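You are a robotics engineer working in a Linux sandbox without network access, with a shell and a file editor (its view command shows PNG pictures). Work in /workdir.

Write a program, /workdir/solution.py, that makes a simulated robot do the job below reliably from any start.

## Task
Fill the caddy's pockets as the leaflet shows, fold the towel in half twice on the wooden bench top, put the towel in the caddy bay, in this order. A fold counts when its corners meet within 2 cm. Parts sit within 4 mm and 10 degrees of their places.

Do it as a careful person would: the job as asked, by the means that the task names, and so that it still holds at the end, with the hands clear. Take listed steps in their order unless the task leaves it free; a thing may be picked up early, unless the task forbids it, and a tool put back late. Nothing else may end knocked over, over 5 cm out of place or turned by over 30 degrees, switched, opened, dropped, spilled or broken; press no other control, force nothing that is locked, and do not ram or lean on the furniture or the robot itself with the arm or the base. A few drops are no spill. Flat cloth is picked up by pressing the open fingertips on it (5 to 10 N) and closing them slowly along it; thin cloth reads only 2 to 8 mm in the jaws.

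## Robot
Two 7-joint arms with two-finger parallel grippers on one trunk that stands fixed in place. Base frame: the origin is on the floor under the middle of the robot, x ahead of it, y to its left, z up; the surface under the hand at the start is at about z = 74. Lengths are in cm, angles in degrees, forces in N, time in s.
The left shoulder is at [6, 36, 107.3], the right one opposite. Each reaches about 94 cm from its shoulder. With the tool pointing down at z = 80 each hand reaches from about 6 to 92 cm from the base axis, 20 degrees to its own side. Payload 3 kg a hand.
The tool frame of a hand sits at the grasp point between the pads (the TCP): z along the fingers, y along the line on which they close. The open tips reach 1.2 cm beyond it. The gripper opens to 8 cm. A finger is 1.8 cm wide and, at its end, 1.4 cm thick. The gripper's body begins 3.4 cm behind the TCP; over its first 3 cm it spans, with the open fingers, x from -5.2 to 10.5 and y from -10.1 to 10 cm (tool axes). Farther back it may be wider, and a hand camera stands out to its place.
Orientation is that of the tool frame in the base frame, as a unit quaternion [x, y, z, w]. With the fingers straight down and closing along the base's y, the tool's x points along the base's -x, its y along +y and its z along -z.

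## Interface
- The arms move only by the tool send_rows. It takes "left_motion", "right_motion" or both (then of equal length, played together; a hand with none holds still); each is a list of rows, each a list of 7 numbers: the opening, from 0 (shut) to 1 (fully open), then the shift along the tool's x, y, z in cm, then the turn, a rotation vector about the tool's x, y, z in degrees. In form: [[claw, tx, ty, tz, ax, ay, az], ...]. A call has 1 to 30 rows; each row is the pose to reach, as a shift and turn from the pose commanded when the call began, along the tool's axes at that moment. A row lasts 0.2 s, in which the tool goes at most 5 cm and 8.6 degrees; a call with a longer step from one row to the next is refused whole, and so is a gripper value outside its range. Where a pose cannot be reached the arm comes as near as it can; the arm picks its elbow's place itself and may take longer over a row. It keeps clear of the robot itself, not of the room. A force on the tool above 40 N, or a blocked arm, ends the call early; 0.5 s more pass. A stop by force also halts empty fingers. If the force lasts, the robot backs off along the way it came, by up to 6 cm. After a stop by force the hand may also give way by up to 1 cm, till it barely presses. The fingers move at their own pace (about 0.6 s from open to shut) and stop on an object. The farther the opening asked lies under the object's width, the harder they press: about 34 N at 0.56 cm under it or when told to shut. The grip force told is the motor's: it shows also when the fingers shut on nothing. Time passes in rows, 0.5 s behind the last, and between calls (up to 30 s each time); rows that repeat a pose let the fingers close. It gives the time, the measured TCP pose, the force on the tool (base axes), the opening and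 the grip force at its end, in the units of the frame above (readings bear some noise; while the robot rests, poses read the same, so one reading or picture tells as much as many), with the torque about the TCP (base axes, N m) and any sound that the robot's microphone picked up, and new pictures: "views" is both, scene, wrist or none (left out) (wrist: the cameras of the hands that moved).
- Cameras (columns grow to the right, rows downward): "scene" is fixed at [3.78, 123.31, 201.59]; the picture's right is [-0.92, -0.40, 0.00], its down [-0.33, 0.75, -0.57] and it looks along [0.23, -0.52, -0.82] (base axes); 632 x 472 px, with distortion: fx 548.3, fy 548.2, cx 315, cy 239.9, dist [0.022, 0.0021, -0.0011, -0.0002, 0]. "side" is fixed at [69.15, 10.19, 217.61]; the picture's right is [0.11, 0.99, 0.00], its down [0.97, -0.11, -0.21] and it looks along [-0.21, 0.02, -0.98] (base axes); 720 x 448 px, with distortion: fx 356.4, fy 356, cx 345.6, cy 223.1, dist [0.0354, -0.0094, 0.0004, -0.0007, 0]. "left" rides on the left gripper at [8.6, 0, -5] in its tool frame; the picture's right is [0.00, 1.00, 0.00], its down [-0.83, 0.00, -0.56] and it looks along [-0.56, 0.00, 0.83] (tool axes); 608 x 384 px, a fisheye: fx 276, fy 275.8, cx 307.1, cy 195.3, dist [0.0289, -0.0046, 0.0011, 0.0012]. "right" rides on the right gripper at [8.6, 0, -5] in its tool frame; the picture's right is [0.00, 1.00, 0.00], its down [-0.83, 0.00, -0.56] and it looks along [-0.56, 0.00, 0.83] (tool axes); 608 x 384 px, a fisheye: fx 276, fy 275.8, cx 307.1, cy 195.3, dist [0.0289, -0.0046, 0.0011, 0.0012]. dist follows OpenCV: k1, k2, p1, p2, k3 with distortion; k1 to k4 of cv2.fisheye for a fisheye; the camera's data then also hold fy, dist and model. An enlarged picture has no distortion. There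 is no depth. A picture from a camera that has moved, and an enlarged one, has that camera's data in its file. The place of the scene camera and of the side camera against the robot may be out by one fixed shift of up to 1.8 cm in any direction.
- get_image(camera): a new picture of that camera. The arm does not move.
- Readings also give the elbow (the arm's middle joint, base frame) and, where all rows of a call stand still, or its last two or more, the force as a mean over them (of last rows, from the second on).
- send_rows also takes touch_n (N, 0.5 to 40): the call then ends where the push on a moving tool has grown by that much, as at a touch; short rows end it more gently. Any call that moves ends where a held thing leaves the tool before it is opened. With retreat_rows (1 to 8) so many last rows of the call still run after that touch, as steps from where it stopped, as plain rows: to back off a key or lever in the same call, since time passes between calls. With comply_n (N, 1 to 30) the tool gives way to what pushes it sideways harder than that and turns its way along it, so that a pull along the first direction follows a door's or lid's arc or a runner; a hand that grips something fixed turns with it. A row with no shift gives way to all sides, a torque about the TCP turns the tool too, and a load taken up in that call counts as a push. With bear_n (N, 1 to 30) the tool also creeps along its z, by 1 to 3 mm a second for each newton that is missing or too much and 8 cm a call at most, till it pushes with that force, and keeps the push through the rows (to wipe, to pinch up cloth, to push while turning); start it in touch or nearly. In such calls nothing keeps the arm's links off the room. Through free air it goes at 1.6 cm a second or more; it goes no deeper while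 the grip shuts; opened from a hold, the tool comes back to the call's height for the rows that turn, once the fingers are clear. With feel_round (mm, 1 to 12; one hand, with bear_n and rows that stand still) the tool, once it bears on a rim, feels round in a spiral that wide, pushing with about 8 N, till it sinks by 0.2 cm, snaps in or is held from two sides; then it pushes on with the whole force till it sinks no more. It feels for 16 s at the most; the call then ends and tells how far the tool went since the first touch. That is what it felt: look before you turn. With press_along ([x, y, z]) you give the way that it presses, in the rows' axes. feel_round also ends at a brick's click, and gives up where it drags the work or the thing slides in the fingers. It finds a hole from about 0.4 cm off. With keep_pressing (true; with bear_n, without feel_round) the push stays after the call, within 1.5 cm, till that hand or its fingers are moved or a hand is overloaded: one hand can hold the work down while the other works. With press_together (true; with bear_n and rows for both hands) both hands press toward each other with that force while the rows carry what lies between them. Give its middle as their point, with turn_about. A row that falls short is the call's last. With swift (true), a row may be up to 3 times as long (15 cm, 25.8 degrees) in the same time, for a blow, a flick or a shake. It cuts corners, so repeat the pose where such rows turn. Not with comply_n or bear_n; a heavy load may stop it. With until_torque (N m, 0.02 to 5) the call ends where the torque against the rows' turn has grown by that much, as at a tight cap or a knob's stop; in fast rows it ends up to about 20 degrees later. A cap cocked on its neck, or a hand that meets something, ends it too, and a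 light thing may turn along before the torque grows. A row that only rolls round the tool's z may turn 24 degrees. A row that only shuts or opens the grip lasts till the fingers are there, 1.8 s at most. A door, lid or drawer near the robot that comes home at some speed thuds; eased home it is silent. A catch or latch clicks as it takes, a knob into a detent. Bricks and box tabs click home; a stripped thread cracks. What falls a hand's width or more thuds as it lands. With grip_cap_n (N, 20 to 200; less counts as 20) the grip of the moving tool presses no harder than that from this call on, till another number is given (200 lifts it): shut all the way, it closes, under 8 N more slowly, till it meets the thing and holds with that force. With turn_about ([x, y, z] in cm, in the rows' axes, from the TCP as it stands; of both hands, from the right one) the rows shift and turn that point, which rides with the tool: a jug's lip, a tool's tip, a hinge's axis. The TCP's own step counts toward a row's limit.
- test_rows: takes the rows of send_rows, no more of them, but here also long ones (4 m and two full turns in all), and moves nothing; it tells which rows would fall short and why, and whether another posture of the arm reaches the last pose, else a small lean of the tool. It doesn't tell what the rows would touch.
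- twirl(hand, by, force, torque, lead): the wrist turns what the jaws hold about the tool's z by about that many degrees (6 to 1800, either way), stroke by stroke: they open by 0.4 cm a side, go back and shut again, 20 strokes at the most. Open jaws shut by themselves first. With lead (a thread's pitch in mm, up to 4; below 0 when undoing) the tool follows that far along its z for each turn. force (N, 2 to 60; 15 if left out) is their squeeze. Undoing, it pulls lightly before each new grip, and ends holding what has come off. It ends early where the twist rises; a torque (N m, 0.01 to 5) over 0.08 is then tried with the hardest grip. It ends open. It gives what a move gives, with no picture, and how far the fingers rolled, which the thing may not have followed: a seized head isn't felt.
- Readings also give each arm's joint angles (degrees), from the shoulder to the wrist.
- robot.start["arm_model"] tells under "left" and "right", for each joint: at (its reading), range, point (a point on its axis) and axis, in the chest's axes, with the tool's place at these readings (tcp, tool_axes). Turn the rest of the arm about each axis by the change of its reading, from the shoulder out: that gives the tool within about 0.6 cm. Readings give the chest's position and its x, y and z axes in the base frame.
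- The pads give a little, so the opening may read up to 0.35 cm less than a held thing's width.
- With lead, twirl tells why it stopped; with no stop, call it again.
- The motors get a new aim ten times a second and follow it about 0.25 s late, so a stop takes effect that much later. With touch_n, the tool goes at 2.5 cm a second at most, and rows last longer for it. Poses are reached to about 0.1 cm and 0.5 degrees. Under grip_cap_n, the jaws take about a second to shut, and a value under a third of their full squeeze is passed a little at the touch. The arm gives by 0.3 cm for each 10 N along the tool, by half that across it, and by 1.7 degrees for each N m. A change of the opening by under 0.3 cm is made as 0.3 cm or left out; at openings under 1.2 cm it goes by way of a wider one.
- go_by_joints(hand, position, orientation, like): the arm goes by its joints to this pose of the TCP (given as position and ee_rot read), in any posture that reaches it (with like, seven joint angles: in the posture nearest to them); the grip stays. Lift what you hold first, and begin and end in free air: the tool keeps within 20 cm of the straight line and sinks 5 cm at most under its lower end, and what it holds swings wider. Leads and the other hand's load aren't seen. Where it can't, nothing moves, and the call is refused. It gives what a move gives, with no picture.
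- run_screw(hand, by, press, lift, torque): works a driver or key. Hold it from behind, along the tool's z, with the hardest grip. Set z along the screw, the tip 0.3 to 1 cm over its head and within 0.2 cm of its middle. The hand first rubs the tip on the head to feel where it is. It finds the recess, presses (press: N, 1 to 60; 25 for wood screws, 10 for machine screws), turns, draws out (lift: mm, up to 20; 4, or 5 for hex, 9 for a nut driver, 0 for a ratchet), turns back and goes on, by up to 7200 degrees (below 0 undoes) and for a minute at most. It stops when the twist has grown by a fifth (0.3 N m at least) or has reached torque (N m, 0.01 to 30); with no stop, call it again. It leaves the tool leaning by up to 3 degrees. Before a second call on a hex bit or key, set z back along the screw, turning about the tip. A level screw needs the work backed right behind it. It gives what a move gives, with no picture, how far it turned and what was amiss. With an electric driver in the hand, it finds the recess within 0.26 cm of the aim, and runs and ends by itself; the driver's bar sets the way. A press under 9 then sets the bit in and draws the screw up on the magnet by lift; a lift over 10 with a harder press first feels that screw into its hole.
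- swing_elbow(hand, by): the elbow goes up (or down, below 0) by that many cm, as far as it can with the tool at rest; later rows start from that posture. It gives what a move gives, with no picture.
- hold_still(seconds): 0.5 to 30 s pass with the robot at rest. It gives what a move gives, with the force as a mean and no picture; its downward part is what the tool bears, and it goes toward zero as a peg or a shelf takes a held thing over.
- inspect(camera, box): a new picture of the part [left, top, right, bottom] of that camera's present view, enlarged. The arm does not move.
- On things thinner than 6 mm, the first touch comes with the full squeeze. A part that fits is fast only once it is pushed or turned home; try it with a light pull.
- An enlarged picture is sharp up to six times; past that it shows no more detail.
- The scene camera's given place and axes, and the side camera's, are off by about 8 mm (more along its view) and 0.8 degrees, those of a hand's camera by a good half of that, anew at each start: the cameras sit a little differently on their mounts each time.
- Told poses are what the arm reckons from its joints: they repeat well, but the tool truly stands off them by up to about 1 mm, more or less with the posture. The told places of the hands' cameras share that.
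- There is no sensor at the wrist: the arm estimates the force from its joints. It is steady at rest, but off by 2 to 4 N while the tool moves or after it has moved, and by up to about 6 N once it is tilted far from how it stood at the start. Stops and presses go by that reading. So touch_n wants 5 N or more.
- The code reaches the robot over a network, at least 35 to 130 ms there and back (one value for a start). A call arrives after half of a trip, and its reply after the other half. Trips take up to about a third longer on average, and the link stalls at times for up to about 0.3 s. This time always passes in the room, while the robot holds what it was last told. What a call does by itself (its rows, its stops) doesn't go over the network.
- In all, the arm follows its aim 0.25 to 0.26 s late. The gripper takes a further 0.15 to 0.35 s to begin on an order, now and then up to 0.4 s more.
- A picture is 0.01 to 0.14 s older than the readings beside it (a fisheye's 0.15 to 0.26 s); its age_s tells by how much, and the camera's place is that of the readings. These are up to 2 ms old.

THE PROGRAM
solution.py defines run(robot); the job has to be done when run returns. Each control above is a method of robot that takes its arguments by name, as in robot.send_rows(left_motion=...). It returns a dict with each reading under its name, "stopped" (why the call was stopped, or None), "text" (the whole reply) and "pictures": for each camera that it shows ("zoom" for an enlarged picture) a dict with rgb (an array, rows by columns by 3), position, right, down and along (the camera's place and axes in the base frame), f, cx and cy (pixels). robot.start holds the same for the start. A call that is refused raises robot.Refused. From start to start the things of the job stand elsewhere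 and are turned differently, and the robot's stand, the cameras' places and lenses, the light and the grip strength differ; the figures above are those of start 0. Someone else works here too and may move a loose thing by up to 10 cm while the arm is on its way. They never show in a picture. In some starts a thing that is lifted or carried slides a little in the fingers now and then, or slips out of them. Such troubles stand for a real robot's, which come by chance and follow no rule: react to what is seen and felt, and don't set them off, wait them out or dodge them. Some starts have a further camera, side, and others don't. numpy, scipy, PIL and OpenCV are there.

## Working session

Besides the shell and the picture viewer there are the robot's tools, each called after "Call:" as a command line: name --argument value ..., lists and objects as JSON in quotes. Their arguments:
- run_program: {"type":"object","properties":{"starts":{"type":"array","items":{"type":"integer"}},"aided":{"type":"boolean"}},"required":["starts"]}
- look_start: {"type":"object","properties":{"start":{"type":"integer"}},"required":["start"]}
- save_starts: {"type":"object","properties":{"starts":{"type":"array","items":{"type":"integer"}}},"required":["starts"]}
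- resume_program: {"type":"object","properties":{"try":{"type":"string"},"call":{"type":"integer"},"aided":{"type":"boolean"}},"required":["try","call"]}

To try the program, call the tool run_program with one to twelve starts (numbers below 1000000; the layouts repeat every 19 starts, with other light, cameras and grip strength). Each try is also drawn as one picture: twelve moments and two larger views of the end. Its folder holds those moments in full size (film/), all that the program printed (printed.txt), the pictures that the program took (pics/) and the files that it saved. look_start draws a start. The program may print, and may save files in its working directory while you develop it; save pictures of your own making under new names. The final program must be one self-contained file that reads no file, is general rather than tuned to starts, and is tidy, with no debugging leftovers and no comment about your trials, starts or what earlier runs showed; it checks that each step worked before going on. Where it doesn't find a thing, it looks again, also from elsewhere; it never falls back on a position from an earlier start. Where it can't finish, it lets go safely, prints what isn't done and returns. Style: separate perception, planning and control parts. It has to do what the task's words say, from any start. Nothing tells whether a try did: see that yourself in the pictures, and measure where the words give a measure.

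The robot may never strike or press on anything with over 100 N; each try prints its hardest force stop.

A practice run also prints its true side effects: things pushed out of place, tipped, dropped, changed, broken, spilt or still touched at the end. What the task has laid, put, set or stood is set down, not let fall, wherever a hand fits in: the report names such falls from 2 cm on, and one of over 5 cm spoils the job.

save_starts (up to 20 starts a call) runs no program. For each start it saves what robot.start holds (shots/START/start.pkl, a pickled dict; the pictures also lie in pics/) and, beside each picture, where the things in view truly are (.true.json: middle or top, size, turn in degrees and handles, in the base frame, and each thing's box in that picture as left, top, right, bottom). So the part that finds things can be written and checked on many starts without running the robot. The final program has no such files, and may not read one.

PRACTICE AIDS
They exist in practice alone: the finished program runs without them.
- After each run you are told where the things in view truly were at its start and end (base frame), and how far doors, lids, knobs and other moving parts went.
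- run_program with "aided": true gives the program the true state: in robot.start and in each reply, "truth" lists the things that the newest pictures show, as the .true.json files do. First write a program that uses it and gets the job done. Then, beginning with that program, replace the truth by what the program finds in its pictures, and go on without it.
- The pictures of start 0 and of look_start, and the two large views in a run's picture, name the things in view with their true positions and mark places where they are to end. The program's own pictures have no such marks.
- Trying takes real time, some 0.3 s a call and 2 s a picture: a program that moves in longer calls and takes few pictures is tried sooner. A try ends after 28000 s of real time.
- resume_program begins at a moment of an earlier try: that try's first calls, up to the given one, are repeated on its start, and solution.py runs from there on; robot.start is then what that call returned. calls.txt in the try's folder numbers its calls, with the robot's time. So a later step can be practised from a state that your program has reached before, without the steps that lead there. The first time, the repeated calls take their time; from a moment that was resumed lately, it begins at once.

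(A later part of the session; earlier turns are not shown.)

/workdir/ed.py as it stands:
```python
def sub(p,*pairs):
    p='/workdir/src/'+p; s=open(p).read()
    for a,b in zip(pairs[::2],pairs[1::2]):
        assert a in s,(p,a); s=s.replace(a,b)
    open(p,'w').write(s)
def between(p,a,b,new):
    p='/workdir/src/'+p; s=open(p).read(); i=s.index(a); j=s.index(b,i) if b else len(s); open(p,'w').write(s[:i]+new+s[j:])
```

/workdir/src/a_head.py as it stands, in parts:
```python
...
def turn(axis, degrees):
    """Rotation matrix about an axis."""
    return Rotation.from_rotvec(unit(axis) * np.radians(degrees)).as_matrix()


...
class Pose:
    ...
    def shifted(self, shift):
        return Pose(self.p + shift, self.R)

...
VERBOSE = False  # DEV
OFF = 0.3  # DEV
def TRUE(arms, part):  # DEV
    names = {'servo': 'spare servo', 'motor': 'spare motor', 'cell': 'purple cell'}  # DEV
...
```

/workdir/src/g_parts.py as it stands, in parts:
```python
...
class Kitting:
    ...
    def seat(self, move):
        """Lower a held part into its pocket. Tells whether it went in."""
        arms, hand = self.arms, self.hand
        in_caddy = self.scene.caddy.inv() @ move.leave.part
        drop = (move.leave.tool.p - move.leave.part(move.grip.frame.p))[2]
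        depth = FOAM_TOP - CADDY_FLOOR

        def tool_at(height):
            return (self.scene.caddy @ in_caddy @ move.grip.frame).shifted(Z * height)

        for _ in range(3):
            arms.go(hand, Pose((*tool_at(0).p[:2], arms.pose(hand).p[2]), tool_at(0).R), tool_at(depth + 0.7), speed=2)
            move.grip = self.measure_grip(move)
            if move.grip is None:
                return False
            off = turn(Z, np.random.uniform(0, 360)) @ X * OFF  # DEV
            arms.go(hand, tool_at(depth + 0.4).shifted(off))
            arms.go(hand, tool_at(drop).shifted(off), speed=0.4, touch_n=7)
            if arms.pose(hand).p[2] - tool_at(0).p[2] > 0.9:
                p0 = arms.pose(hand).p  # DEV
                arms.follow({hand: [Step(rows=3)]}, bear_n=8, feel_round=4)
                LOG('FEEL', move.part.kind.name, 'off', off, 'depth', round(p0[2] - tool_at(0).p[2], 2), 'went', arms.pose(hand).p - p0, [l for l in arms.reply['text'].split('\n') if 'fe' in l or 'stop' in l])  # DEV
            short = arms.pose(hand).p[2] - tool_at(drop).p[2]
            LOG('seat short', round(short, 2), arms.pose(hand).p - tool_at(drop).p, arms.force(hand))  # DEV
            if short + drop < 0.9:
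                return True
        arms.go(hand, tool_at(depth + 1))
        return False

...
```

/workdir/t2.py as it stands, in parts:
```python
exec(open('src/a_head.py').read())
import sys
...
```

Call:
run_program --starts '[1,3,6,10,12,17]' --aided true

```text
start 1: the program ran to its end; ended at 292 s after 199 calls; force stops 0; side effects: none; picture: runs/033_start1/film.png
truly, at the start (base frame, cm): spare servo middle [42.7, -13.2, 77.2], turned -90.0 degrees; grease pot middle [53.1, -13.2, 77.6], turned -90.0 degrees; fuse case middle [33.2, -6.3, 75.1], turned 42.0 degrees; spare motor middle [47.6, -10.3, 78.5], turned -105.0 degrees; purple cell middle [62.9, -11.0, 78.6], turned -90.0 degrees; purple cell middle [62.9, -15.4, 78.6], turned -90.0 degrees; battery pack middle [58.0, -13.2, 78.7], turned -90.0 degrees; towel middle [54.8, 45.4, 75.9], its own corners [[59.0, 45.1, 74.1], [61.9, 56.2, 74.1], [54.7, 58.2, 74.1], [41.8, 39.1, 74.1]], 31% lying open; wooden bench top top [67.5, 37.0, 74.0], turned 90.0 degrees; caddy bay top [50.5, 13.0, 74.6], turned -90.0 degrees; spares board middle [50.5, -13.2, 75.2], turned -90.0 degrees; pit caddy middle [50.5, 9.0, 75.5], turned -90.0 degrees; pit kit leaflet middle [79.9, 22.0, 87.3], turned -86.0 degrees
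truly, at the end (base frame, cm): spare servo middle [37.7, -0.8, 76.7], turned -90.0 degrees; grease pot middle [42.6, -0.7, 77.1], turned -131.0 degrees; fuse case middle [47.6, -0.7, 76.8], turned -90.0 degrees; spare motor middle [52.9, -0.7, 78.0], turned -87.0 degrees; purple cell middle [58.1, 1.2, 78.1], turned -139.0 degrees; purple cell middle [58.0, -2.7, 78.1], turned -69.0 degrees; battery pack middle [62.9, -0.7, 78.2], turned -90.0 degrees; towel middle [54.8, 45.4, 75.9], its own corners [[59.0, 45.1, 74.1], [61.9, 56.2, 74.1], [54.7, 58.2, 74.1], [41.8, 39.1, 74.1]], 31% lying open; wooden bench top top [67.5, 37.0, 74.0], turned 90.0 degrees; caddy bay top [50.4, 13.2, 74.6], turned -90.0 degrees; spares board middle [50.5, -13.2, 75.2], turned -90.0 degrees; pit caddy middle [50.4, 9.2, 75.5], turned -90.0 degrees; folded team t-shirt middle [48.9, 77.7, 77.1], turned -89.0 degrees; folded team t-shirt middle [49.8, 78.2, 75.0], turned -91.0 degrees; pit kit leaflet middle [79.9, 22.0, 87.3], turned -86.0 degrees; cube relay middle [62.7, -51.1, 76.9], turned -90.0 degrees

start 3: the program ran to its end; ended at 308 s after 209 calls; force stops 0; side effects: none; picture: runs/033_start3/film.png
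truly, at the start (base frame, cm): spare servo middle [46.2, -16.7, 77.2], turned 16.0 degrees; grease pot middle [52.4, -15.8, 77.6], turned 5.0 degrees; fuse case middle [35.1, -20.6, 75.1], turned 160.0 degrees; spare motor middle [48.2, -9.2, 78.5], turned 167.0 degrees; purple cell middle [54.4, -11.1, 78.6], turned -104.0 degrees; purple cell middle [69.5, -16.7, 75.0], turned -93.0 degrees; battery pack middle [57.9, -12.9, 78.7], turned -92.0 degrees; towel middle [52.5, 35.1, 76.1], its own corners [[56.4, 35.0, 74.1], [60.4, 42.8, 76.9], [53.2, 43.9, 74.1], [42.4, 27.0, 74.1]], 24% lying open; wooden bench top top [67.5, 37.0, 74.0], turned 90.0 degrees; caddy bay top [50.5, 13.0, 74.6], turned -90.0 degrees; spares board middle [50.4, -12.6, 75.2], turned -92.0 degrees; pit kit leaflet middle [80.2, 21.6, 87.3], turned -85.0 degrees; team t-shirt middle [78.5, 60.8, 76.6], its own corners (two of the hem, then the upper outer ends) [[84.0, 63.1, 74.6], [81.4, 58.5, 74.2], [77.6, 64.2, 74.1], [78.6, 46.2, 74.7]], the middle of its top edge [74.5, 57.0, 74.2], 20% lying open; pit caddy middle [50.5, 9.0, 75.5], turned -90.0 degrees; cube relay middle [62.7, -51.1, 76.9], turned -90.0 degrees
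truly, at the end (base frame, cm): spare servo middle [37.8, -1.3, 76.7], turned -89.0 degrees; grease pot middle [42.6, -1.3, 77.1], turned -6.0 degrees; fuse case middle [47.7, -1.2, 76.8], turned -90.0 degrees; spare motor middle [53.0, -1.3, 78.0], turned 116.0 degrees; purple cell middle [58.1, 0.6, 78.1], turned -145.0 degrees; purple cell middle [58.1, -3.1, 78.1], turned 138.0 degrees; battery pack middle [62.9, -1.1, 78.2], turned -90.0 degrees; towel middle [52.5, 35.1, 76.1], its own corners [[56.4, 35.0, 74.1], [60.4, 42.8, 76.9], [53.2, 43.9, 74.1], [42.4, 27.0, 74.1]], 24% lying open; wooden bench top top [67.5, 37.0, 74.0], turned 90.0 degrees; caddy bay top [50.4, 12.7, 74.6], turned -90.0 degrees; spares board middle [50.4, -12.6, 75.2], turned -92.0 degrees; pit caddy middle [50.4, 8.8, 75.5], turned -90.0 degrees; folded team t-shirt middle [48.9, 77.7, 77.1], turned -89.0 degrees; folded team t-shirt middle [49.8, 78.2, 75.0], turned -91.0 degrees; pit kit leaflet middle [80.2, 21.6, 87.3], turned -85.0 degrees; cube relay middle [62.7, -51.1, 76.9], turned -90.0 degrees

start 6: the program ran to its end; ended at 820 s after 473 calls; force stops 0; side effects: none; picture: runs/033_start6/film.png
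truly, at the start (base frame, cm): spare servo middle [42.7, -13.2, 77.2], turned -90.0 degrees; grease pot middle [59.2, -13.7, 77.6], turned -150.0 degrees; fuse case middle [39.9, -21.4, 75.1], turned 18.0 degrees; spare motor middle [69.5, -22.0, 75.8], turned 43.0 degrees; purple cell middle [58.5, -8.9, 78.6], turned -13.0 degrees; purple cell middle [54.3, -17.5, 78.6], turned -76.0 degrees; battery pack middle [47.5, -12.7, 78.7], turned -95.0 degrees; towel middle [46.9, 39.3, 76.2], its own corners [[51.7, 39.6, 74.1], [49.4, 50.8, 74.1], [49.2, 47.7, 76.1], [37.5, 30.6, 74.1]], 24% lying open; wooden bench top top [67.5, 37.0, 74.0], turned 90.0 degrees; caddy bay top [50.5, 13.0, 74.6], turned -90.0 degrees; spares board middle [50.5, -13.2, 75.2], turned -90.0 degrees; pit caddy middle [50.5, 9.0, 75.5], turned -90.0 degrees; pit kit leaflet middle [77.9, 23.6, 87.3], turned -90.0 degrees
truly, at the end (base frame, cm): spare servo middle [37.9, -1.0, 76.7], turned -90.0 degrees; grease pot middle [42.8, -1.1, 77.1], turned 166.0 degrees; fuse case middle [47.8, -1.1, 76.8], turned -89.0 degrees; spare motor middle [53.1, -1.1, 78.0], turned -68.0 degrees; purple cell middle [58.2, 0.9, 78.1], turned -69.0 degrees; purple cell middle [58.3, -3.0, 78.1], turned -23.0 degrees; battery pack middle [63.0, -1.0, 78.2], turned -89.0 degrees; towel middle [46.9, 39.3, 76.2], its own corners [[51.7, 39.6, 74.1], [49.4, 50.8, 74.1], [49.2, 47.7, 76.1], [37.5, 30.6, 74.1]], 24% lying open; wooden bench top top [67.5, 37.0, 74.0], turned 90.0 degrees; caddy bay top [50.5, 12.9, 74.6], turned -90.0 degrees; spares board middle [50.5, -13.2, 75.2], turned -90.0 degrees; pit caddy middle [50.5, 8.9, 75.5], turned -90.0 degrees; folded team t-shirt middle [48.9, 77.7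, 77.1], turned -89.0 degrees; folded team t-shirt middle [49.8, 78.2, 75.0], turned -91.0 degrees; pit kit leaflet middle [77.9, 23.6, 87.3], turned -90.0 degrees; cube relay middle [62.7, -51.1, 76.9], turned -90.0 degrees

start 10: the program ran to its end; ended at 398 s after 254 calls; force stops 0; side effects: none; picture: runs/033_start10/film.png
truly, at the start (base frame, cm): spare servo middle [43.5, -20.9, 75.0], turned 11.0 degrees; grease pot middle [55.8, -21.7, 75.6], turned -1.0 degrees; fuse case middle [36.2, -15.5, 77.3], turned 76.0 degrees; spare motor middle [47.7, -13.2, 78.5], turned -90.0 degrees; purple cell middle [51.6, -6.1, 77.5], turned -112.0 degrees; purple cell middle [62.9, -15.4, 78.6], turned -90.0 degrees; battery pack middle [58.0, -13.2, 78.7], turned -90.0 degrees; towel middle [47.7, 41.5, 76.1], its own corners [[51.8, 41.7, 74.1], [51.8, 52.9, 74.1], [53.7, 45.0, 77.9], [45.4, 34.4, 75.9]], 24% lying open; wooden bench top top [67.5, 37.0, 74.0], turned 90.0 degrees; caddy bay top [50.5, 13.0, 74.6], turned -90.0 degrees; spares board middle [50.5, -13.2, 75.2], turned -90.0 degrees; pit caddy middle [50.5, 9.1, 75.5], turned -90.0 degrees
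truly, at the end (base frame, cm): spare servo middle [37.9, -1.0, 76.7], turned -90.0 degrees; grease pot middle [42.7, -0.9, 77.1], turned -116.0 degrees; fuse case middle [47.7, -1.0, 76.8], turned -91.0 degrees; spare motor middle [52.9, -1.1, 78.0], turned -138.0 degrees; purple cell middle [58.1, -2.9, 78.1], turned -140.0 degrees; purple cell middle [58.1, 0.9, 78.1], turned -96.0 degrees; battery pack middle [62.9, -1.0, 78.2], turned -89.0 degrees; towel middle [47.7, 41.5, 76.1], its own corners [[51.8, 41.7, 74.1], [51.8, 52.9, 74.1], [53.7, 45.0, 77.9], [45.4, 34.4, 75.9]], 24% lying open; wooden bench top top [67.5, 37.0, 74.0], turned 90.0 degrees; caddy bay top [50.5, 12.9, 74.6], turned -90.0 degrees; spares board middle [50.5, -13.2, 75.2], turned -90.0 degrees; pit caddy middle [50.5, 9.0, 75.5], turned -90.0 degrees; folded team t-shirt middle [48.9, 77.7, 77.1], turned -89.0 degrees; folded team t-shirt middle [49.8, 78.2, 75.0], turned -91.0 degrees; cube relay middle [62.7, -51.1, 76.9], turned -90.0 degrees; pit kit leaflet middle [83.1, 22.3, 87.3], turned -98.0 degrees

start 12: the program ran to its end; ended at 909 s after 460 calls; force stops 0; side effects: none; picture: runs/033_start12/film.png
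truly, at the start (base frame, cm): spare servo middle [39.8, -6.8, 76.4], turned 180.0 degrees; grease pot middle [53.1, -13.2, 77.6], turned -90.0 degrees; fuse case middle [35.8, -16.2, 77.3], turned 150.0 degrees; spare motor middle [42.5, -14.8, 78.5], turned -131.0 degrees; purple cell middle [62.9, -11.0, 78.6], turned -90.0 degrees; purple cell middle [62.9, -15.4, 78.6], turned -90.0 degrees; battery pack middle [58.0, -13.2, 78.7], turned -90.0 degrees; towel middle [48.8, 39.6, 76.0], its own corners [[53.9, 40.0, 74.1], [57.4, 47.2, 76.4], [52.7, 42.4, 78.2], [37.4, 31.2, 74.1]], 25% lying open; wooden bench top top [67.5, 37.0, 74.0], turned 90.0 degrees; caddy bay top [50.5, 13.0, 74.6], turned -90.0 degrees; processor module middle [57.1, -52.8, 76.4], turned -90.0 degrees; pit kit leaflet middle [79.9, 21.7, 87.3], turned -88.0 degrees; cube relay middle [62.7, -57.4, 76.9], turned -90.0 degrees; cube relay middle [62.7, -51.2, 76.9], turned -90.0 degrees; module board middle [65.5, -57.3, 75.0], turned -90.0 degrees; driver module middle [68.3, -57.4, 76.6], turned -90.0 degrees
truly, at the end (base frame, cm): spare servo middle [39.8, -7.1, 75.0], turned -179.0 degrees; grease pot middle [42.3, -0.5, 77.1], turned -137.0 degrees; fuse case middle [47.2, -0.4, 76.8], turned -91.0 degrees; spare motor middle [52.5, -0.6, 78.0], turned 179.0 degrees; purple cell middle [57.7, 1.2, 78.1], turned -142.0 degrees; purple cell middle [57.6, -2.7, 78.1], turned -96.0 degrees; battery pack middle [62.4, -0.8, 78.2], turned -91.0 degrees; towel middle [48.8, 39.6, 76.0], its own corners [[53.9, 40.0, 74.1], [57.4, 47.2, 76.4], [52.7, 42.4, 78.2], [37.4, 31.2, 74.1]], 25% lying open; wooden bench top top [67.5, 37.0, 74.0], turned 90.0 degrees; caddy bay top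 [50.3, 13.3, 74.6], turned -91.0 degrees; spares board middle [50.5, -13.5, 75.2], turned -89.0 degrees; pit caddy middle [50.2, 9.4, 75.5], turned -91.0 degrees; folded team t-shirt middle [49.0, 77.7, 77.1], turned -89.0 degrees; folded team t-shirt middle [49.8, 78.2, 75.0], turned -91.0 degrees; pit kit leaflet middle [79.9, 21.7, 87.3], turned -88.0 degrees; cube relay middle [62.7, -51.2, 76.9], turned -90.0 degrees

start 17: the program ran to its end; ended at 295 s after 200 calls; force stops 0; side effects: none; picture: runs/033_start17/film.png
truly, at the start (base frame, cm): spare servo middle [42.7, -13.2, 77.2], turned -90.0 degrees; grease pot middle [53.1, -13.2, 77.6], turned -90.0 degrees; fuse case middle [36.0, -10.1, 77.3], turned -146.0 degrees; spare motor middle [52.4, -23.9, 75.8], turned 178.0 degrees; purple cell middle [47.0, -12.0, 78.6], turned -175.0 degrees; purple cell middle [47.8, -21.5, 75.1], turned 1.0 degrees; battery pack middle [58.0, -13.2, 78.7], turned -90.0 degrees; towel middle [46.0, 39.5, 76.1], its own corners [[50.2, 39.2, 74.1], [50.5, 51.5, 74.1], [50.0, 38.8, 79.5], [38.3, 29.1, 74.1]], 26% lying open; wooden bench top top [67.5, 37.0, 74.0], turned 90.0 degrees; caddy bay top [50.5, 12.9, 74.6], turned -90.0 degrees; spares board middle [50.5, -13.2, 75.2], turned -90.0 degrees; pit kit leaflet middle [78.4, 23.4, 87.3], turned -90.0 degrees; pit caddy middle [50.5, 9.0, 75.5], turned -90.0 degrees; team t-shirt middle [78.5, 60.8, 76.6], its own corners (two of the hem, then the upper outer ends) [[84.0, 63.1, 74.6], [81.4, 58.4, 74.2], [77.6, 64.2, 74.1], [78.7, 46.2, 74.7]], the middle of its top edge [74.5, 57.0, 74.2], 20% lying open
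truly, at the end (base frame, cm): spare servo middle [37.8, -0.8, 76.7], turned -90.0 degrees; grease pot middle [42.7, -0.8, 77.1], turned -133.0 degrees; fuse case middle [47.7, -0.9, 76.8], turned -90.0 degrees; spare motor middle [52.8, -0.8, 78.0], turned 79.0 degrees; purple cell middle [58.2, 1.2, 78.1], turned 142.0 degrees; purple cell middle [58.1, -2.7, 78.1], turned -124.0 degrees; battery pack middle [63.0, -0.7, 78.2], turned -90.0 degrees; towel middle [46.0, 39.5, 76.1], its own corners [[50.2, 39.2, 74.1], [50.5, 51.5, 74.1], [50.0, 38.8, 79.5], [38.3, 29.1, 74.1]], 26% lying open; wooden bench top top [67.5, 37.0, 74.0], turned 90.0 degrees; caddy bay top [50.4, 13.1, 74.6], turned -90.0 degrees; spares board middle [50.5, -13.2, 75.2], turned -90.0 degrees; pit caddy middle [50.4, 9.1, 75.5], turned -90.0 degrees; folded team t-shirt middle [49.0, 77.7, 77.1], turned -89.0 degrees; folded team t-shirt middle [49.8, 78.2, 75.0], turned -91.0 degrees; pit kit leaflet middle [78.4, 23.4, 87.3], turned -90.0 degrees; cube relay middle [62.7, -51.2, 76.9], turned -90.0 degrees
```

```bash
cd /workdir; for s in 1 3 6 10 12 17; do echo "== $s"; grep -E "FEEL|seat short|FAILED|NO MOVE|SHORT|missing" runs/033_start$s/log.txt | cut -c1-260; done
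```

```text
== 1
[123] FEEL battery pack off [0.18 0.24 0.  ] depth 1.95 went [ 0.04 -0.3  -2.  ] ['stopped in row 3 (right hand): it sank and bears again, or is held from two sides; the commanded pose is now the measured one']
[123] seat short -0.05 [ 0.31  0.06 -0.05] [-0.31 -1.05  4.51]
[172] FEEL cell off [0.12 0.27 0.  ] depth 2.08 went [-0.21 -0.26 -2.01] ['stopped in row 3 (right hand): it sank and bears again, or is held from two sides; the commanded pose is now the measured one']
[172] seat short 0.07 [-0.03  0.1   0.07] [-0.35 -1.61  5.48]
[213] seat short -0.03 [-0.27  0.08 -0.03] [ 2.7 -0.8  0.5]
[252] FEEL motor off [-0.24  0.18  0.  ] depth 1.89 went [ 0.08 -0.12 -1.86] ['stopped in row 3 (right hand): it sank and bears again, or is held from two sides; the commanded pose is now the measured one']
[252] seat short 0.03 [-0.14  0.05  0.03] [ 0.26 -1.78  2.96]
[414] FEEL fuse case off [-0.08  0.29  0.  ] depth 1.92 went [ 0.07 -0.27 -2.  ] ['stopped in row 3 (right hand): it sank and bears again, or is held from two sides; the commanded pose is now the measured one']
[414] seat short -0.08 [ 0.01  0.12 -0.08] [ 0.69 -0.21  6.22]
[454] seat short -0.02 [-0.15  0.19 -0.02] [ 3.3 -1.3  1.2]
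[487] seat short 0.04 [-0.17 -0.13  0.04] [3.1 2.  1.8]
[521] missing [] 291.9
== 3
[114] FEEL battery pack off [0.26 0.15 0.  ] depth 2.07 went [-0.28 -0.02 -1.99] ['stopped in row 3 (right hand): it sank and bears again, or is held from two sides; the commanded pose is now the measured one']
[114] seat short 0.08 [0.01 0.12 0.08] [-0.79 -0.74  4.62]
[156] seat short 0.09 [-0.04 -0.26  0.09] [-0.9  0.7  1.2]
[215]    SHORT [[0.83, 0.25]] [<[ 62.5  -29.16  79.1 ] yaw -140.0 z [-0.74 -0.62 -0.28]>] time_s: 107.2 | left_position: [36.13, 61.94, 106.0] | left_ee_rot: [0.0, 1.0, 0.001, 0.001] | left_wrist_force: [-2.7, -0.8, -0.8] | left_moment: [0.05, -0.43, -0.04] | 
[275] FEEL cell off [-0.12  0.27  0.  ] depth 2.02 went [ 0.09 -0.34 -1.98] ['stopped in row 3 (right hand): it sank and bears again, or is held from two sides; the commanded pose is now the measured one']
[275] seat short 0.04 [-0.09 -0.01  0.04] [-0.86 -1.08  5.45]
[310] FEEL motor off [-0.02 -0.3   0.  ] depth 1.85 went [ 0.   -0.04 -1.73] ['stopped in row 3 (right hand): it sank and bears again, or is held from two sides; the commanded pose is now the measured one']
[310] seat short 0.12 [-0.01 -0.2   0.12] [-1.19  0.62  2.77]
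[429] FEEL fuse case off [-0.22  0.21  0.  ] depth 1.98 went [ 0.29 -0.09 -2.  ] ['stopped in row 3 (right hand): it sank and bears again, or is held from two sides; the commanded pose is now the measured one']
[429] seat short -0.02 [ 0.11  0.16 -0.02] [ 0.35 -0.99  5.92]
[473] FEEL grease pot off [ 0.18 -0.24  0.  ] depth 1.81 went [-0.05  0.03 -1.79] ['stopped in row 3 (right hand): it sank and bears again, or is held from two sides; the commanded pose is now the measured one']
[473] seat short 0.02 [ 0.06 -0.14  0.02] [-0.66  0.68  3.58]
[522] FEEL servo off [-0.28 -0.1   0.  ] depth 2.08 went [ 0.15  0.01 -1.94] ['stopped in row 3 (right hand): it sank and bears again, or is held from two sides; the commanded pose is now the measured one']
[522] seat short -0.26 [-0.14 -0.04 -0.26] [ 0.69 -1.11  3.91]
[557] missing [] 308.0
== 6
[139] FEEL battery pack off [0.27 0.13 0.  ] depth 1.85 went [ 0.04  0.01 -1.9 ] []
[139] seat short -0.05 [ 0.31  0.15 -0.05] [-0.75 -0.15  7.1 ]
[175] seat short 0.09 [-0.28 -0.06  0.09] [2.6 0.5 2.1]
[218] seat short 0.04 [0.32 0.09 0.04] [-2.3 -0.2  0.7]
[313] FAILED motor
[381] FAILED motor
[447] FAILED motor
[561] FAILED motor
[695] FAILED motor
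[847] FEEL fuse case off [-0.16 -0.26  0.  ] depth 1.97 went [ 0.22  0.15 -2.  ] ['stopped in row 3 (right hand): it sank and bears again, or is held from two sides; the commanded pose is now the measured one']
[847] seat short -0.03 [ 0.01 -0.04 -0.03] [0.2  0.32 6.5 ]
[894] FEEL grease pot off [-0.27  0.14  0.  ] depth 1.87 went [ 0.27 -0.12 -1.98] ['stopped in row 3 (right hand): it sank and bears again, or is held from two sides; the commanded pose is now the measured one']
[894] seat short -0.11 [ 0.    0.03 -0.11] [-0.52 -0.2   5.78]
[935] FEEL servo off [-0.06  0.29  0.  ] depth 1.96 went [-0.02 -0.28 -1.91] ['stopped in row 3 (right hand): it sank and bears again, or is held from two sides; the commanded pose is now the measured one']
[935] seat short -0.15 [-0.09  0.05 -0.15] [ 0.04 -0.92  5.45]
[1003] FAILED motor
[1066] FAILED motor
[1129] FAILED motor
[1186] FAILED motor
[1339] FEEL motor off [ 0.1  -0.28  0.  ] depth 1.81 went [ 0.    0.36 -1.99] ['stopped in row 3 (right hand): it sank and bears again, or is held from two sides; the commanded pose is now the measured one']
[1339] seat short -0.18 [ 0.16 -0.01 -0.18] [-0.04 -0.05  4.81]
[1364] missing [] 819.8
== 10
[116] FEEL battery pack off [ 0.29 -0.08  0.  ] depth 2.02 went [-0.33 -0.04 -2.  ] ['stopped in row 3 (right hand): it sank and bears again, or is held from two sides; the commanded pose is now the measured one']
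[116] seat short 0.02 [ 0.04 -0.01  0.02] [1.   0.45 5.2 ]
[159] seat short 0.17 [-0.07 -0.2   0.17] [1.8 2.2 1.2]
[274] FEEL cell off [-0.2   0.23  0.  ] depth 2.03 went [ 0.11 -0.09 -1.99] ['stopped in row 3 (right hand): it sank and bears again, or is held from two sides; the commanded pose is now the measured one']
[274] seat short 0.04 [-0.06  0.1   0.04] [ 0.67 -0.81  5.19]
[309] seat short -0.01 [-0.16 -0.19 -0.01] [ 2.5  1.9 -0.3]
[340] FAILED fuse case
[417] FEEL fuse case off [-0.19  0.23  0.  ] depth 1.95 went [ 0.11 -0.25 -2.01] ['stopped in row 3 (right hand): it sank and bears again, or is held from two sides; the commanded pose is now the measured one']
[417] seat short -0.06 [ 0.04 -0.02 -0.06] [ 1.35 -0.33  5.36]
[427]    SHORT [[2.83, 14.37]] [<[ 54.78 -16.31  87.25] yaw 101.1 z [ 0.04 -0.19 -0.98]>] time_s: 235.8 | left_position: [35.99, 62.01, 106.02] | left_ee_rot: [0.001, 1.0, 0.001, 0.0] | left_wrist_force: [2.0, -0.2, -0.1] | left_moment: [-0.04, 0.13, 0.08] | l
[538] FEEL grease pot off [-0.24  0.18  0.  ] depth 1.94 went [ 0.25 -0.14 -1.97] ['stopped in row 3 (right hand): it sank and bears again, or is held from two sides; the commanded pose is now the measured one']
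[538] seat short -0.03 [ 0.04  0.12 -0.03] [ 0.73 -0.39  5.46]
[550]    SHORT [[1.32, 9.91]] [<[ 41.93 -15.61  86.58] yaw 107.0 z [ 0.06 -0.18 -0.98]>] time_s: 308.6 | left_position: [35.98, 62.01, 106.02] | left_ee_rot: [0.001, 1.0, 0.001, 0.0] | left_wrist_force: [1.2, -0.4, -0.2] | left_moment: [-0.06, 0.16, 0.02] | le
[658] FEEL servo off [-0.28 -0.11  0.  ] depth 1.9 went [-0.11 -0.03 -1.88] ['stopped in row 3 (right hand): it sank and bears again, or is held from two sides; the commanded pose is now the measured one']
[658] seat short -0.18 [-0.35 -0.15 -0.18] [-0.42 -0.26  4.34]
[698] missing [] 397.8
== 12
[121] FEEL battery pack off [-0.11 -0.28  0.  ] depth 2.08 went [-0.06  0.51 -1.99] ['stopped in row 3 (right hand): it sank and bears again, or is held from two sides; the commanded pose is now the measured one']
[121] seat short 0.09 [-0.13  0.25  0.09] [-0.9  -0.03  4.32]
[172] FEEL cell off [-0.24 -0.18  0.  ] depth 2.06 went [ 0.27  0.36 -2.  ] ['stopped in row 3 (right hand): it sank and bears again, or is held from two sides; the commanded pose is now the measured one']
[172] seat short 0.06 [0.04 0.1  0.06] [-0.46 -0.13  5.91]
[214] seat short 0.06 [-0.24  0.07  0.06] [ 2.  -2.2 -0.5]
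[256] FEEL motor off [0.2  0.23 0.  ] depth 1.97 went [-0.17 -0.07 -1.9 ] ['stopped in row 3 (right hand): it sank and bears again, or is held from two sides; the commanded pose is now the measured one']
[256] seat short 0.07 [0.01 0.1  0.07] [-3.2  -1.62  2.37]
[324] FEEL fuse case off [-0.24 -0.18  0.  ] depth 2.1 went [-0.01  0.18 -0.04] []
[324] seat short 2.06 [-0.15 -0.04  2.06] [-0.96 -0.13  7.81]
[363] FEEL fuse case off [ 0.3  -0.01  0.  ] depth 2.05 went [ 0.15 -0.04 -0.01] []
[363] seat short 2.04 [ 0.43 -0.01  2.04] [-1.31 -0.57  7.75]
[405] FEEL fuse case off [ 0.13 -0.27  0.  ] depth 2.08 went [ 0.11  0.04 -0.02] []
[405] seat short 2.06 [ 0.23 -0.23  2.06] [-0.92  0.84  7.4 ]
[482] FEEL fuse case off [-0.19  0.23  0.  ] depth 2.21 went [ 0.2  -0.08 -1.98] ['stopped in row 3 (right hand): it sank and bears again, or is held from two sides; the commanded pose is now the measured one']
[482] seat short 0.23 [0.05 0.2  0.23] [-0.95 -0.83  4.87]
[499] FAILED grease pot
[607] FEEL grease pot off [-0.24  0.17  0.  ] depth 1.71 went [-0.02  0.17 -1.75] []
[607] seat short -0.04 [-0.21  0.31 -0.04] [-0.86  0.46  7.49]
[636] NO MOVE servo
[691] NO MOVE servo
[750] NO MOVE servo
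[801]    SHORT [[0.9, 10.33]] [<[36.55 -2.95 86.58] yaw 125.3 z [ 0.11 -0.16 -0.98]>] time_s: 435.9 | left_position: [36.09, 61.95, 106.07] | left_ee_rot: [0.0, 1.0, 0.0, 0.0] | left_wrist_force: [-0.8, 0.2, 0.3] | left_moment: [-0.06, 0.04, 0.09] | left_width
[805] NO MOVE servo
[852]    SHORT [[0.93, 9.72]] [<[36.58 -2.95 86.58] yaw 125.3 z [ 0.11 -0.16 -0.98]>] time_s: 470.4 | left_position: [36.08, 61.97, 106.07] | left_ee_rot: [0.0, 1.0, 0.0, 0.0] | left_wrist_force: [0.9, 0.7, -0.5] | left_moment: [-0.1, 0.11, -0.04] | left_width
[856] NO MOVE servo
[905]    SHORT [[1.01, 9.89]] [<[36.62 -2.99 86.58] yaw 125.2 z [ 0.11 -0.16 -0.98]>] time_s: 504.6 | left_position: [36.08, 61.96, 106.08] | left_ee_rot: [0.0, 1.0, 0.0, 0.0] | left_wrist_force: [-0.5, 0.2, 0.7] | left_moment: [0.0, 0.08, 0.02] | left_width: 
[909] NO MOVE servo
[960]    SHORT [[0.88, 9.94]] [<[36.59 -3.07 86.58] yaw 125.2 z [ 0.11 -0.16 -0.98]>] time_s: 540.2 | left_position: [36.08, 61.96, 106.08] | left_ee_rot: [0.0, 1.0, 0.0, 0.0] | left_wrist_force: [1.8, 0.6, 1.0] | left_moment: [-0.05, 0.23, 0.07] | left_width:
[963] NO MOVE servo
[1013]    SHORT [[1.0, 9.46]] [<[36.51 -3.02 86.58] yaw 125.3 z [ 0.11 -0.16 -0.98]>] time_s: 573.5 | left_position: [36.09, 61.94, 106.08] | left_ee_rot: [0.0, 1.0, 0.0, 0.0] | left_wrist_force: [-0.6, 1.4, 0.4] | left_moment: [-0.05, 0.01, 0.08] | left_width
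[1016] NO MOVE servo
[1094]    SHORT [[0.9, 10.18]] [<[36.54 -2.99 86.58] yaw 125.3 z [ 0.11 -0.16 -0.98]>] time_s: 631.0 | left_position: [36.08, 61.96, 106.08] | left_ee_rot: [0.0, 1.0, 0.0, 0.0] | left_wrist_force: [-0.7, -1.2, 1.3] | left_moment: [0.18, -0.02, 0.1] | left_widt
[1099] NO MOVE servo
[1147]    SHORT [[0.94, 10.0]] [<[36.48 -2.99 86.58] yaw 125.3 z [ 0.11 -0.16 -0.98]>] time_s: 667.4 | left_position: [36.08, 61.96, 106.08] | left_ee_rot: [0.0, 1.0, 0.0, 0.0] | left_wrist_force: [-1.9, 0.5, 1.3] | left_moment: [-0.1, -0.01, 0.09] | left_widt
[1151] NO MOVE servo
[1198]    SHORT [[0.95, 9.83]] [<[36.51 -2.91 86.58] yaw 125.4 z [ 0.11 -0.16 -0.98]>] time_s: 699.8 | left_position: [36.08, 61.96, 106.08] | left_ee_rot: [0.0, 1.0, 0.0, 0.0] | left_wrist_force: [0.0, -0.3, 1.3] | left_moment: [0.03, 0.03, 0.09] | left_width
[1202] NO MOVE servo
[1245]    SHORT [[0.95, 9.88]] [<[36.53 -2.95 86.58] yaw 125.3 z [ 0.11 -0.16 -0.98]>] time_s: 732.1 | left_position: [36.08, 61.95, 106.08] | left_ee_rot: [0.0, 1.0, 0.0, 0.0] | left_wrist_force: [0.3, 0.4, 1.4] | left_moment: [-0.03, 0.13, 0.13] | left_width
[1249] NO MOVE servo
[1305]    SHORT [[1.01, 9.97]] [<[36.54 -3.04 86.58] yaw 125.2 z [ 0.11 -0.16 -0.98]>] time_s: 767.4 | left_position: [36.11, 61.97, 106.09] | left_ee_rot: [0.0, 1.0, 0.0, 0.0] | left_wrist_force: [-1.3, -1.8, 1.2] | left_moment: [0.24, -0.01, 0.07] | left_wid
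[1309] NO MOVE servo
[1353]    SHORT [[0.95, 9.96]] [<[36.54 -2.96 86.58] yaw 125.3 z [ 0.11 -0.16 -0.98]>] time_s: 801.9 | left_position: [36.09, 61.97, 106.11] | left_ee_rot: [0.0, 1.0, 0.0, 0.0] | left_wrist_force: [-1.0, -1.1, 1.1] | left_moment: [0.18, -0.08, 0.14] | left_wid
[1356] NO MOVE servo
[1391]    SHORT [[0.99, 9.98]] [<[36.61 -2.94 86.58] yaw 125.3 z [ 0.11 -0.16 -0.98]>] time_s: 834.8 | left_position: [36.1, 61.99, 106.1] | left_ee_rot: [0.0, 1.0, 0.0, 0.0] | left_wrist_force: [-0.6, 0.6, 1.5] | left_moment: [-0.06, 0.02, 0.12] | left_width:
[1394] NO MOVE servo
[1430]    SHORT [[0.97, 10.23]] [<[36.49 -2.93 86.58] yaw 125.4 z [ 0.11 -0.16 -0.98]>] time_s: 867.3 | left_position: [36.09, 61.96, 106.11] | left_ee_rot: [0.0, 1.0, 0.0, 0.0] | left_wrist_force: [-1.1, 0.8, -0.1] | left_moment: [-0.06, -0.09, 0.09] | left_w
[1433] NO MOVE servo
[1481] missing ['servo'] 909.2
== 17
[107] FEEL battery pack off [0.14 0.27 0.  ] depth 1.99 went [-0.01  0.03 -1.92] ['stopped in row 3 (right hand): it sank and bears again, or is held from two sides; the commanded pose is now the measured one']
[107] seat short 0.07 [0.17 0.24 0.07] [-1.19 -2.36  3.37]
[162] FEEL cell off [0.04 0.3  0.  ] depth 2.19 went [-0.23 -0.19 -2.  ] ['stopped in row 3 (right hand): it sank and bears again, or is held from two sides; the commanded pose is now the measured one']
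[162] seat short 0.19 [-0.15  0.13  0.19] [-0.91 -1.22  4.78]
[334] FEEL cell off [-0.3   0.04  0.  ] depth 1.98 went [ 0.25  0.16 -1.99] ['stopped in row 3 (right hand): it sank and bears again, or is held from two sides; the commanded pose is now the measured one']
[334] seat short -0.01 [-0.08  0.18 -0.01] [-0.3  -1.    3.79]
[371] seat short 0.02 [-0.3  -0.02  0.02] [-0.2 -2.  -0.7]
[416] FEEL fuse case off [ 0.  -0.3  0. ] depth 1.98 went [-0.34  0.26 -1.97] ['stopped in row 3 (right hand): it sank and bears again, or is held from two sides; the commanded pose is now the measured one']
[416] seat short 0.01 [-0.31  0.01  0.01] [-0.34 -0.72  5.16]
[464] FEEL grease pot off [-0.18  0.24  0.  ] depth 1.81 went [ 0.13 -0.12 -1.86] ['stopped in row 3 (right hand): it sank and bears again, or is held from two sides; the commanded pose is now the measured one']
[464] seat short -0.05 [ 0.07  0.08 -0.05] [ 0.88 -2.02  3.29]
[508] FEEL servo off [-0.19  0.23  0.  ] depth 2.03 went [ 0.02 -0.23 -1.99] ['stopped in row 3 (right hand): it sank and bears again, or is held from two sides; the commanded pose is now the measured one']
[508] seat short -0.16 [-0.18  0.06 -0.16] [-0.68 -1.24  3.7 ]
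[540] missing [] 295.0
```

```bash
cd /workdir; python - <<'E'
from ed import *
sub('g_parts.py', "            off = turn(Z, np.random.uniform(0, 360)) @ X * OFF  # DEV\n", "", "tool_at(depth + 0.4).shifted(off)", "tool_at(depth + 0.4)", "tool_at(drop).shifted(off)", "tool_at(drop)", "'off', off, ", "")
sub('a_head.py', "OFF = 0.3  # DEV\n", "")
E
grep -n "off" src/g_parts.py; awk '$1>="[218]"' runs/033_start6/log.txt | head -0; sed -n '/^\[218\]/,/^\[700\]/p' runs/033_start6/log.txt | grep -v "^    [a-z]" | cut -c1-250 | head -60
```

```text
53:        views = [first] + [self.view_from(middle + offset, *angles) for offset, *angles in
81:        yaws = sorted((middle + wrap(along + offset - middle) for offset in (0, 180)),
118:            LOG('gripped', width, 'of', move.grip.width, 'off', arms.pose(hand).p - tool.p, arms.force(hand))  # DEV
[218] seat short 0.04 [0.32 0.09 0.04] [-2.3 -0.2  0.7]
[222] placed cell [ 0.01 -0.09  0.  ] q0.66 | err [ 0.18 -0.32 -0.06] T0.0/0 y-74.7
[236] examined motor [ 68.95 -21.5   75.79] T90 q0.48 <[ 67.12 -19.65  75.79] yaw 44.6 z [ 0.7  -0.71 -0.  ]> moved [0.44 3.33] | err [ 0.01 -0.07 -0.01] T90.0/90 y1.6
[244]    out of reach <[ 69.89 -22.47  75.79] yaw -45.4 z [-0.29  0.29 -0.91]> from <[ 65.49 -17.12  87.38] yaw 131.7 z [ 0.13 -0.14 -0.98]> 7 right hand would fall short: row 6, 7 (row 6: joint 2, 7 at its end (1 is at the shoulder); short by 0.3 cm
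[247]    out of reach <[ 70.14 -22.72  75.79] yaw -45.4 z [-0.29  0.29 -0.91]> from <[ 65.49 -17.12  87.38] yaw 131.7 z [ 0.13 -0.14 -0.98]> 7 right hand would fall short: row 6, 7 (row 6: joint 7 at its end (1 is at the shoulder); short by 0.3 cm an
[248]    out of reach <[ 70.38 -22.96  75.79] yaw -45.4 z [-0.19  0.2  -0.96]> from <[ 65.49 -17.12  87.38] yaw 131.7 z [ 0.13 -0.14 -0.98]> 7 right hand would fall short: row 6, 7 (row 6: joint 2, 7 at its end (1 is at the shoulder); short by 0.5 cm
[250]    out of reach <[ 70.63 -23.21  75.79] yaw -45.4 z [-0.29  0.29 -0.91]> from <[ 65.49 -17.12  87.38] yaw 131.7 z [ 0.13 -0.14 -0.98]> 7 right hand would fall short: row 6, 7 (row 6: joint 2, 7 at its end (1 is at the shoulder); short by 0.4 cm
[251]    out of reach <[ 70.63 -23.21  75.79] yaw -45.4 z [-0.19  0.2  -0.96]> from <[ 65.49 -17.12  87.38] yaw 131.7 z [ 0.13 -0.14 -0.98]> 7 right hand would fall short: row 6, 7 (row 6: joint 2, 7 at its end (1 is at the shoulder); short by 0.4 cm
[253]    out of reach <[ 69.89 -22.47  75.79] yaw -45.4 z [-0.19  0.2  -0.96]> from <[ 65.49 -17.12  87.38] yaw 131.7 z [ 0.13 -0.14 -0.98]> 7 right hand would fall short: row 6, 7 (row 6: joint 2, 7 at its end (1 is at the shoulder); short by 0.3 cm
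[255]    out of reach <[ 70.38 -22.73  76.39] yaw -49.7 z [-0.37  0.02 -0.93]> from <[ 65.49 -17.12  87.38] yaw 131.7 z [ 0.13 -0.14 -0.98]> 7 right hand would fall short: row 6, 7 (row 6: joint 2, 7 at its end (1 is at the shoulder); short by 0.4 cm
[256]    out of reach <[ 70.15 -22.96  76.39] yaw -41.2 z [-0.02  0.37 -0.93]> from <[ 65.49 -17.12  87.38] yaw 131.7 z [ 0.13 -0.14 -0.98]> 7 right hand would fall short: row 6, 7 (row 6: joint 7 at its end (1 is at the shoulder); short by 0.3 cm an
[258]    out of reach <[ 70.62 -22.98  76.39] yaw -49.7 z [-0.37  0.02 -0.93]> from <[ 65.49 -17.12  87.38] yaw 131.7 z [ 0.13 -0.14 -0.98]> 7 right hand would fall short: row 6, 7 (row 6: joint 2, 7 at its end (1 is at the shoulder); short by 0.5 cm
[259]    out of reach <[ 70.13 -22.48  76.39] yaw -49.7 z [-0.37  0.02 -0.93]> from <[ 65.49 -17.12  87.38] yaw 131.7 z [ 0.13 -0.14 -0.98]> 7 right hand would fall short: row 6, 7 (row 6: joint 2, 7 at its end (1 is at the shoulder); short by 0.3 cm
[261]    out of reach <[ 70.64 -23.46  76.39] yaw -41.2 z [-0.02  0.37 -0.93]> from <[ 65.49 -17.12  87.38] yaw 131.7 z [ 0.13 -0.14 -0.98]> 7 right hand would fall short: row 6, 7 (row 6: joint 7 at its end (1 is at the shoulder); short by 0.3 cm an
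[263]    out of reach <[ 69.66 -22.46  76.39] yaw -41.2 z [-0.02  0.37 -0.93]> from <[ 65.49 -17.12  87.38] yaw 131.7 z [ 0.13 -0.14 -0.98]> 7 right hand would fall short: row 6, 7 (row 6: joint 7 at its end (1 is at the shoulder); short by 0.3 cm an
[269]    out of reach <[ 68.91 -21.47  75.79] yaw -45.4 z [-0.  0. -1.]> from <[ 65.49 -17.12  87.38] yaw 131.7 z [ 0.13 -0.14 -0.98]> 7 right hand would fall short: row 6, 7 (row 6: joint 2, 7 at its end (1 is at the shoulder); short by 0.2 cm and 8
[270]    out of reach <[ 70.14 -22.72  75.79] yaw -45.4 z [-0.  0. -1.]> from <[ 65.49 -17.12  87.38] yaw 131.7 z [ 0.13 -0.14 -0.98]> 7 right hand would fall short: row 6, 7 (row 6: joint 7 at its end (1 is at the shoulder); short by 0.3 cm and 83.0
[270] plan motor ASIDE grip 0.05 take 0.51 leave 0.80 <[0.  0.  3.6] yaw 0.0 z [1. 0. 0.]> w 3.6 open 5.4 
[273] hover [-0.27  0.09  0.  ] turn 1.0 q0.83 | err [-0.28  0.   -0.01] T90.0/90 y0.6
[279] gripped 3.5 of 3.6 off [-0.    0.04  0.03] [-0.98 -0.07  1.31]
[283]    fits [(np.float64(0.69), [0.04, -0.29, 0.04], np.float64(0.0)), (np.float64(0.65), [0.04, -0.29, 0.04], np.float64(0.0)), (np.float64(0.59), [0.03, -0.29, 0.05], np.float64(0.4))]
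[283] held [ 0.04 -0.29  0.04] pitch -0.0 q0.69 w3.5 | err [-0.4  -0.02  0.06] T90.0/90 y-6.6
[286]    136.0 stopped in row 4 (right hand): the force on the tool changed r [ 63.03 -29.95  75.83] F[ 0.3  0.1 -0.1] w3.5 [[0.07, 0.44]]
[302] examined motor [ 62.41 -29.56  75.79] T90 q0.47 <[ 60.39 -27.92  75.79] yaw -129.1 z [ 0.78 -0.63 -0.  ]> moved [0.39 7.74] | err [ 0.03 -0.16 -0.01] T90.0/90 y-179.1
[309]    out of reach <[ 62.   -29.5   77.95] yaw 180.0 z [-0.91  0.   -0.41]> from <[ 66.22 -32.99  87.47] yaw -39.8 z [-0.14  0.13 -0.98]> 7 right hand would fall short: row 7 (row 7: the arm is stretched; short by 3.4 cm and 0.0 degrees; no clear 
[309] plan motor ASIDE grip 0.09 take 1.58 leave 1.90 <[0.  0.  4.3] yaw 180.0 z [-0.91  0.   -0.41]> w 3.6 open 5.4 
[313] hover [0.32 0.16 0.  ] turn 1.0 q0.29 | err [ 0.34 -0.01 -0.01] T90.0/90 y179.9
[313] FAILED motor
[345] survey <[50.69  9.22 74.  ] yaw 0.3 z [0. 0. 1.]> mount [-0.35 -0.34  0.01 -0.    0.02 -0.  ] 
[365] examined motor [ 62.44 -29.59  75.8 ] T90 q0.47 <[ 60.41 -27.96  75.8 ] yaw 51.2 z [ 0.78 -0.63 -0.  ]> moved [ 0.43 83.25] | err [ 0.06 -0.19 -0.  ] T90.0/90 y1.2
[371] plan motor ASIDE grip 0.07 take 1.56 leave 2.05 <[0.   0.   3.95] yaw 180.0 z [-0.91  0.   -0.41]> w 3.6 open 5.4 
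[381] hover [0.36 0.2  0.  ] turn 2.2 q0.24 | err [ 0.4  -0.02 -0.  ] T90.0/90 y-1.0
[381] FAILED motor
[412] survey <[50.71  9.26 74.  ] yaw 0.3 z [0. 0. 1.]> mount [-0.35 -0.34  0.01 -0.    0.02 -0.  ] 
[433] examined motor [ 62.37 -29.57  75.8 ] T90 q0.50 <[ 60.35 -27.94  75.8 ] yaw 51.1 z [ 0.78 -0.63 -0.  ]> moved [ 0.51 46.36] | err [-0.01 -0.17 -0.  ] T90.0/90 y1.1
[436] plan motor ASIDE grip 0.07 take 1.56 leave 2.09 <[0.   0.   3.95] yaw 180.0 z [-0.91  0.   -0.41]> w 3.6 open 5.4 
[447] hover [0.47 0.18 0.  ] turn 1.8 q0.24 | err [ 0.45 -0.01 -0.  ] T90.0/90 y-0.7
[447] FAILED motor
[474] survey <[50.73  9.23 74.  ] yaw 0.2 z [0. 0. 1.]> mount [-0.35 -0.34  0.01 -0.    0.02 -0.  ] 
[496] examined motor [ 62.38 -29.57  75.78] T90 q0.49 <[ 60.32 -27.98  75.78] yaw 52.3 z [ 0.79 -0.61 -0.  ]> moved [0.56 5.56] | err [ 0.01 -0.16 -0.02] T90.0/90 y2.3
[504]    out of reach <[ 63.45 -30.39  75.78] yaw -37.7 z [-0.32  0.25 -0.91]> from <[ 58.63 -25.54  87.36] yaw 136.6 z [ 0.14 -0.13 -0.98]> 7 right hand would fall short: row 6, 7 (row 6: joint 2, 7 at its end (1 is at the shoulder); short by 0.2 cm
[505]    out of reach <[ 64.   -30.82  75.78] yaw -37.7 z [-0.22  0.17 -0.96]> from <[ 58.63 -25.54  87.36] yaw 136.6 z [ 0.14 -0.13 -0.98]> 7 right hand would fall short: row 6, 7 (row 6: joint 2, 7 at its end (1 is at the shoulder); short by 0.2 cm
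[507]    out of reach <[ 63.96 -30.59  76.39] yaw -42.0 z [-0.37 -0.03 -0.93]> from <[ 58.63 -25.54  87.36] yaw 136.6 z [ 0.14 -0.13 -0.98]> 7 right hand would fall short: row 6, 7 (row 6: joint 2, 7 at its end (1 is at the shoulder); short by 0.3 cm
[508]    out of reach <[ 63.77 -30.85  76.39] yaw -33.5 z [-0.07  0.37 -0.93]> from <[ 58.63 -25.54  87.36] yaw 136.6 z [ 0.14 -0.13 -0.98]> 7 right hand would fall short: row 6, 7 (row 6: joint 2, 7 at its end (1 is at the shoulder); short by 0.3 cm
[509]    out of reach <[ 64.52 -31.02  76.39] yaw -42.0 z [-0.37 -0.03 -0.93]> from <[ 58.63 -25.54  87.36] yaw 136.6 z [ 0.14 -0.13 -0.98]> 7 right hand would fall short: row 6, 7 (row 6: joint 2, 7 at its end (1 is at the shoulder); short by 0.3 cm
[516]    out of reach <[ 62.34 -29.54  75.78] yaw -37.7 z [-0.  0. -1.]> from <[ 58.63 -25.54  87.36] yaw 136.6 z [ 0.14 -0.13 -0.98]> 7 right hand would fall short: row 6, 7 (row 6: joint 2, 7 at its end (1 is at the shoulder); short by 0.2 cm and 6
[516] plan motor ASIDE grip -0.00 take 0.46 leave 0.62 <[0.   0.   2.55] yaw 0.0 z [1. 0. 0.]> w 3.6 open 5.4 
[519] hover [-0.25  0.15  0.  ] turn 1.6 q0.79 | err [-0.25 -0.02 -0.02] T90.0/90 y0.7
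[524] gripped 3.5 of 3.6 off [ 0.01 -0.07 -0.04] [-0.71  0.04  1.56]
[528]    fits [(np.float64(0.81), [0.02, -0.27, 0.0], np.float64(0.0)), (np.float64(0.77), [0.02, -0.27, 0.0], np.float64(0.0)), (np.float64(0.71), [0.01, -0.27, 0.02], np.float64(0.4))]
[528] held [ 0.02 -0.27  0.  ] pitch -0.0 q0.81 w3.5 | err [-0.31 -0.06  0.  ] T90.2/90 y38.5
[531]    294.7 stopped in row 4 (right hand): the force on the tool changed r [ 56.68 -29.76  75.74] F[ 0.2 -0.6 -0.7] w3.5 [[0.03, 0.46]]
[550] examined motor [ 56.9  -30.06  75.79] T90 q0.43 <[ 54.94 -28.36  75.79] yaw 49.1 z [ 0.76 -0.65 -0.  ]> moved [ 0.43 82.65] | err [ 0.01 -0.19 -0.01] T90.0/90 y-0.9
[557] plan motor ASIDE grip 0.07 take 1.57 leave 1.92 <[0.   0.   3.95] yaw 180.0 z [-0.91  0.   -0.41]> w 3.6 open 5.4 
[561] hover [0.36 0.16 0.  ] turn 0.6 q0.22 | err [ 0.36 -0.03 -0.01] T90.0/90 y-1.5
[561] FAILED motor
[595] survey <[50.67  9.3  74.  ] yaw 0.5 z [0. 0. 1.]> mount [-0.35 -0.34  0.01 -0.    0.02 -0.  ] 
[610] examined motor [ 56.85 -30.02  75.79] T90 q0.48 <[ 54.84 -28.37  75.79] yaw 50.7 z [ 0.77 -0.63 -0.  ]> moved [ 0.41 11.56] | err [-0.03 -0.13 -0.01] T90.0/90 y0.7
[619]    out of reach <[ 57.9  -30.87  75.79] yaw -39.3 z [-0.31  0.26 -0.91]> from <[ 53.01 -26.14  87.39] yaw 138.5 z [ 0.14 -0.13 -0.98]> 7 right hand would fall short: row 6, 7 (row 6: joint 2, 7 at its end (1 is at the shoulder); short by 0.2 cm
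[621]    out of reach <[ 58.44 -31.32  75.79] yaw -39.3 z [-0.21  0.17 -0.96]> from <[ 53.01 -26.14  87.39] yaw 138.5 z [ 0.14 -0.13 -0.98]> 7 right hand would fall short: row 6, 7 (row 6: joint 2, 7 at its end (1 is at the shoulder); short by 0.2 cm
```

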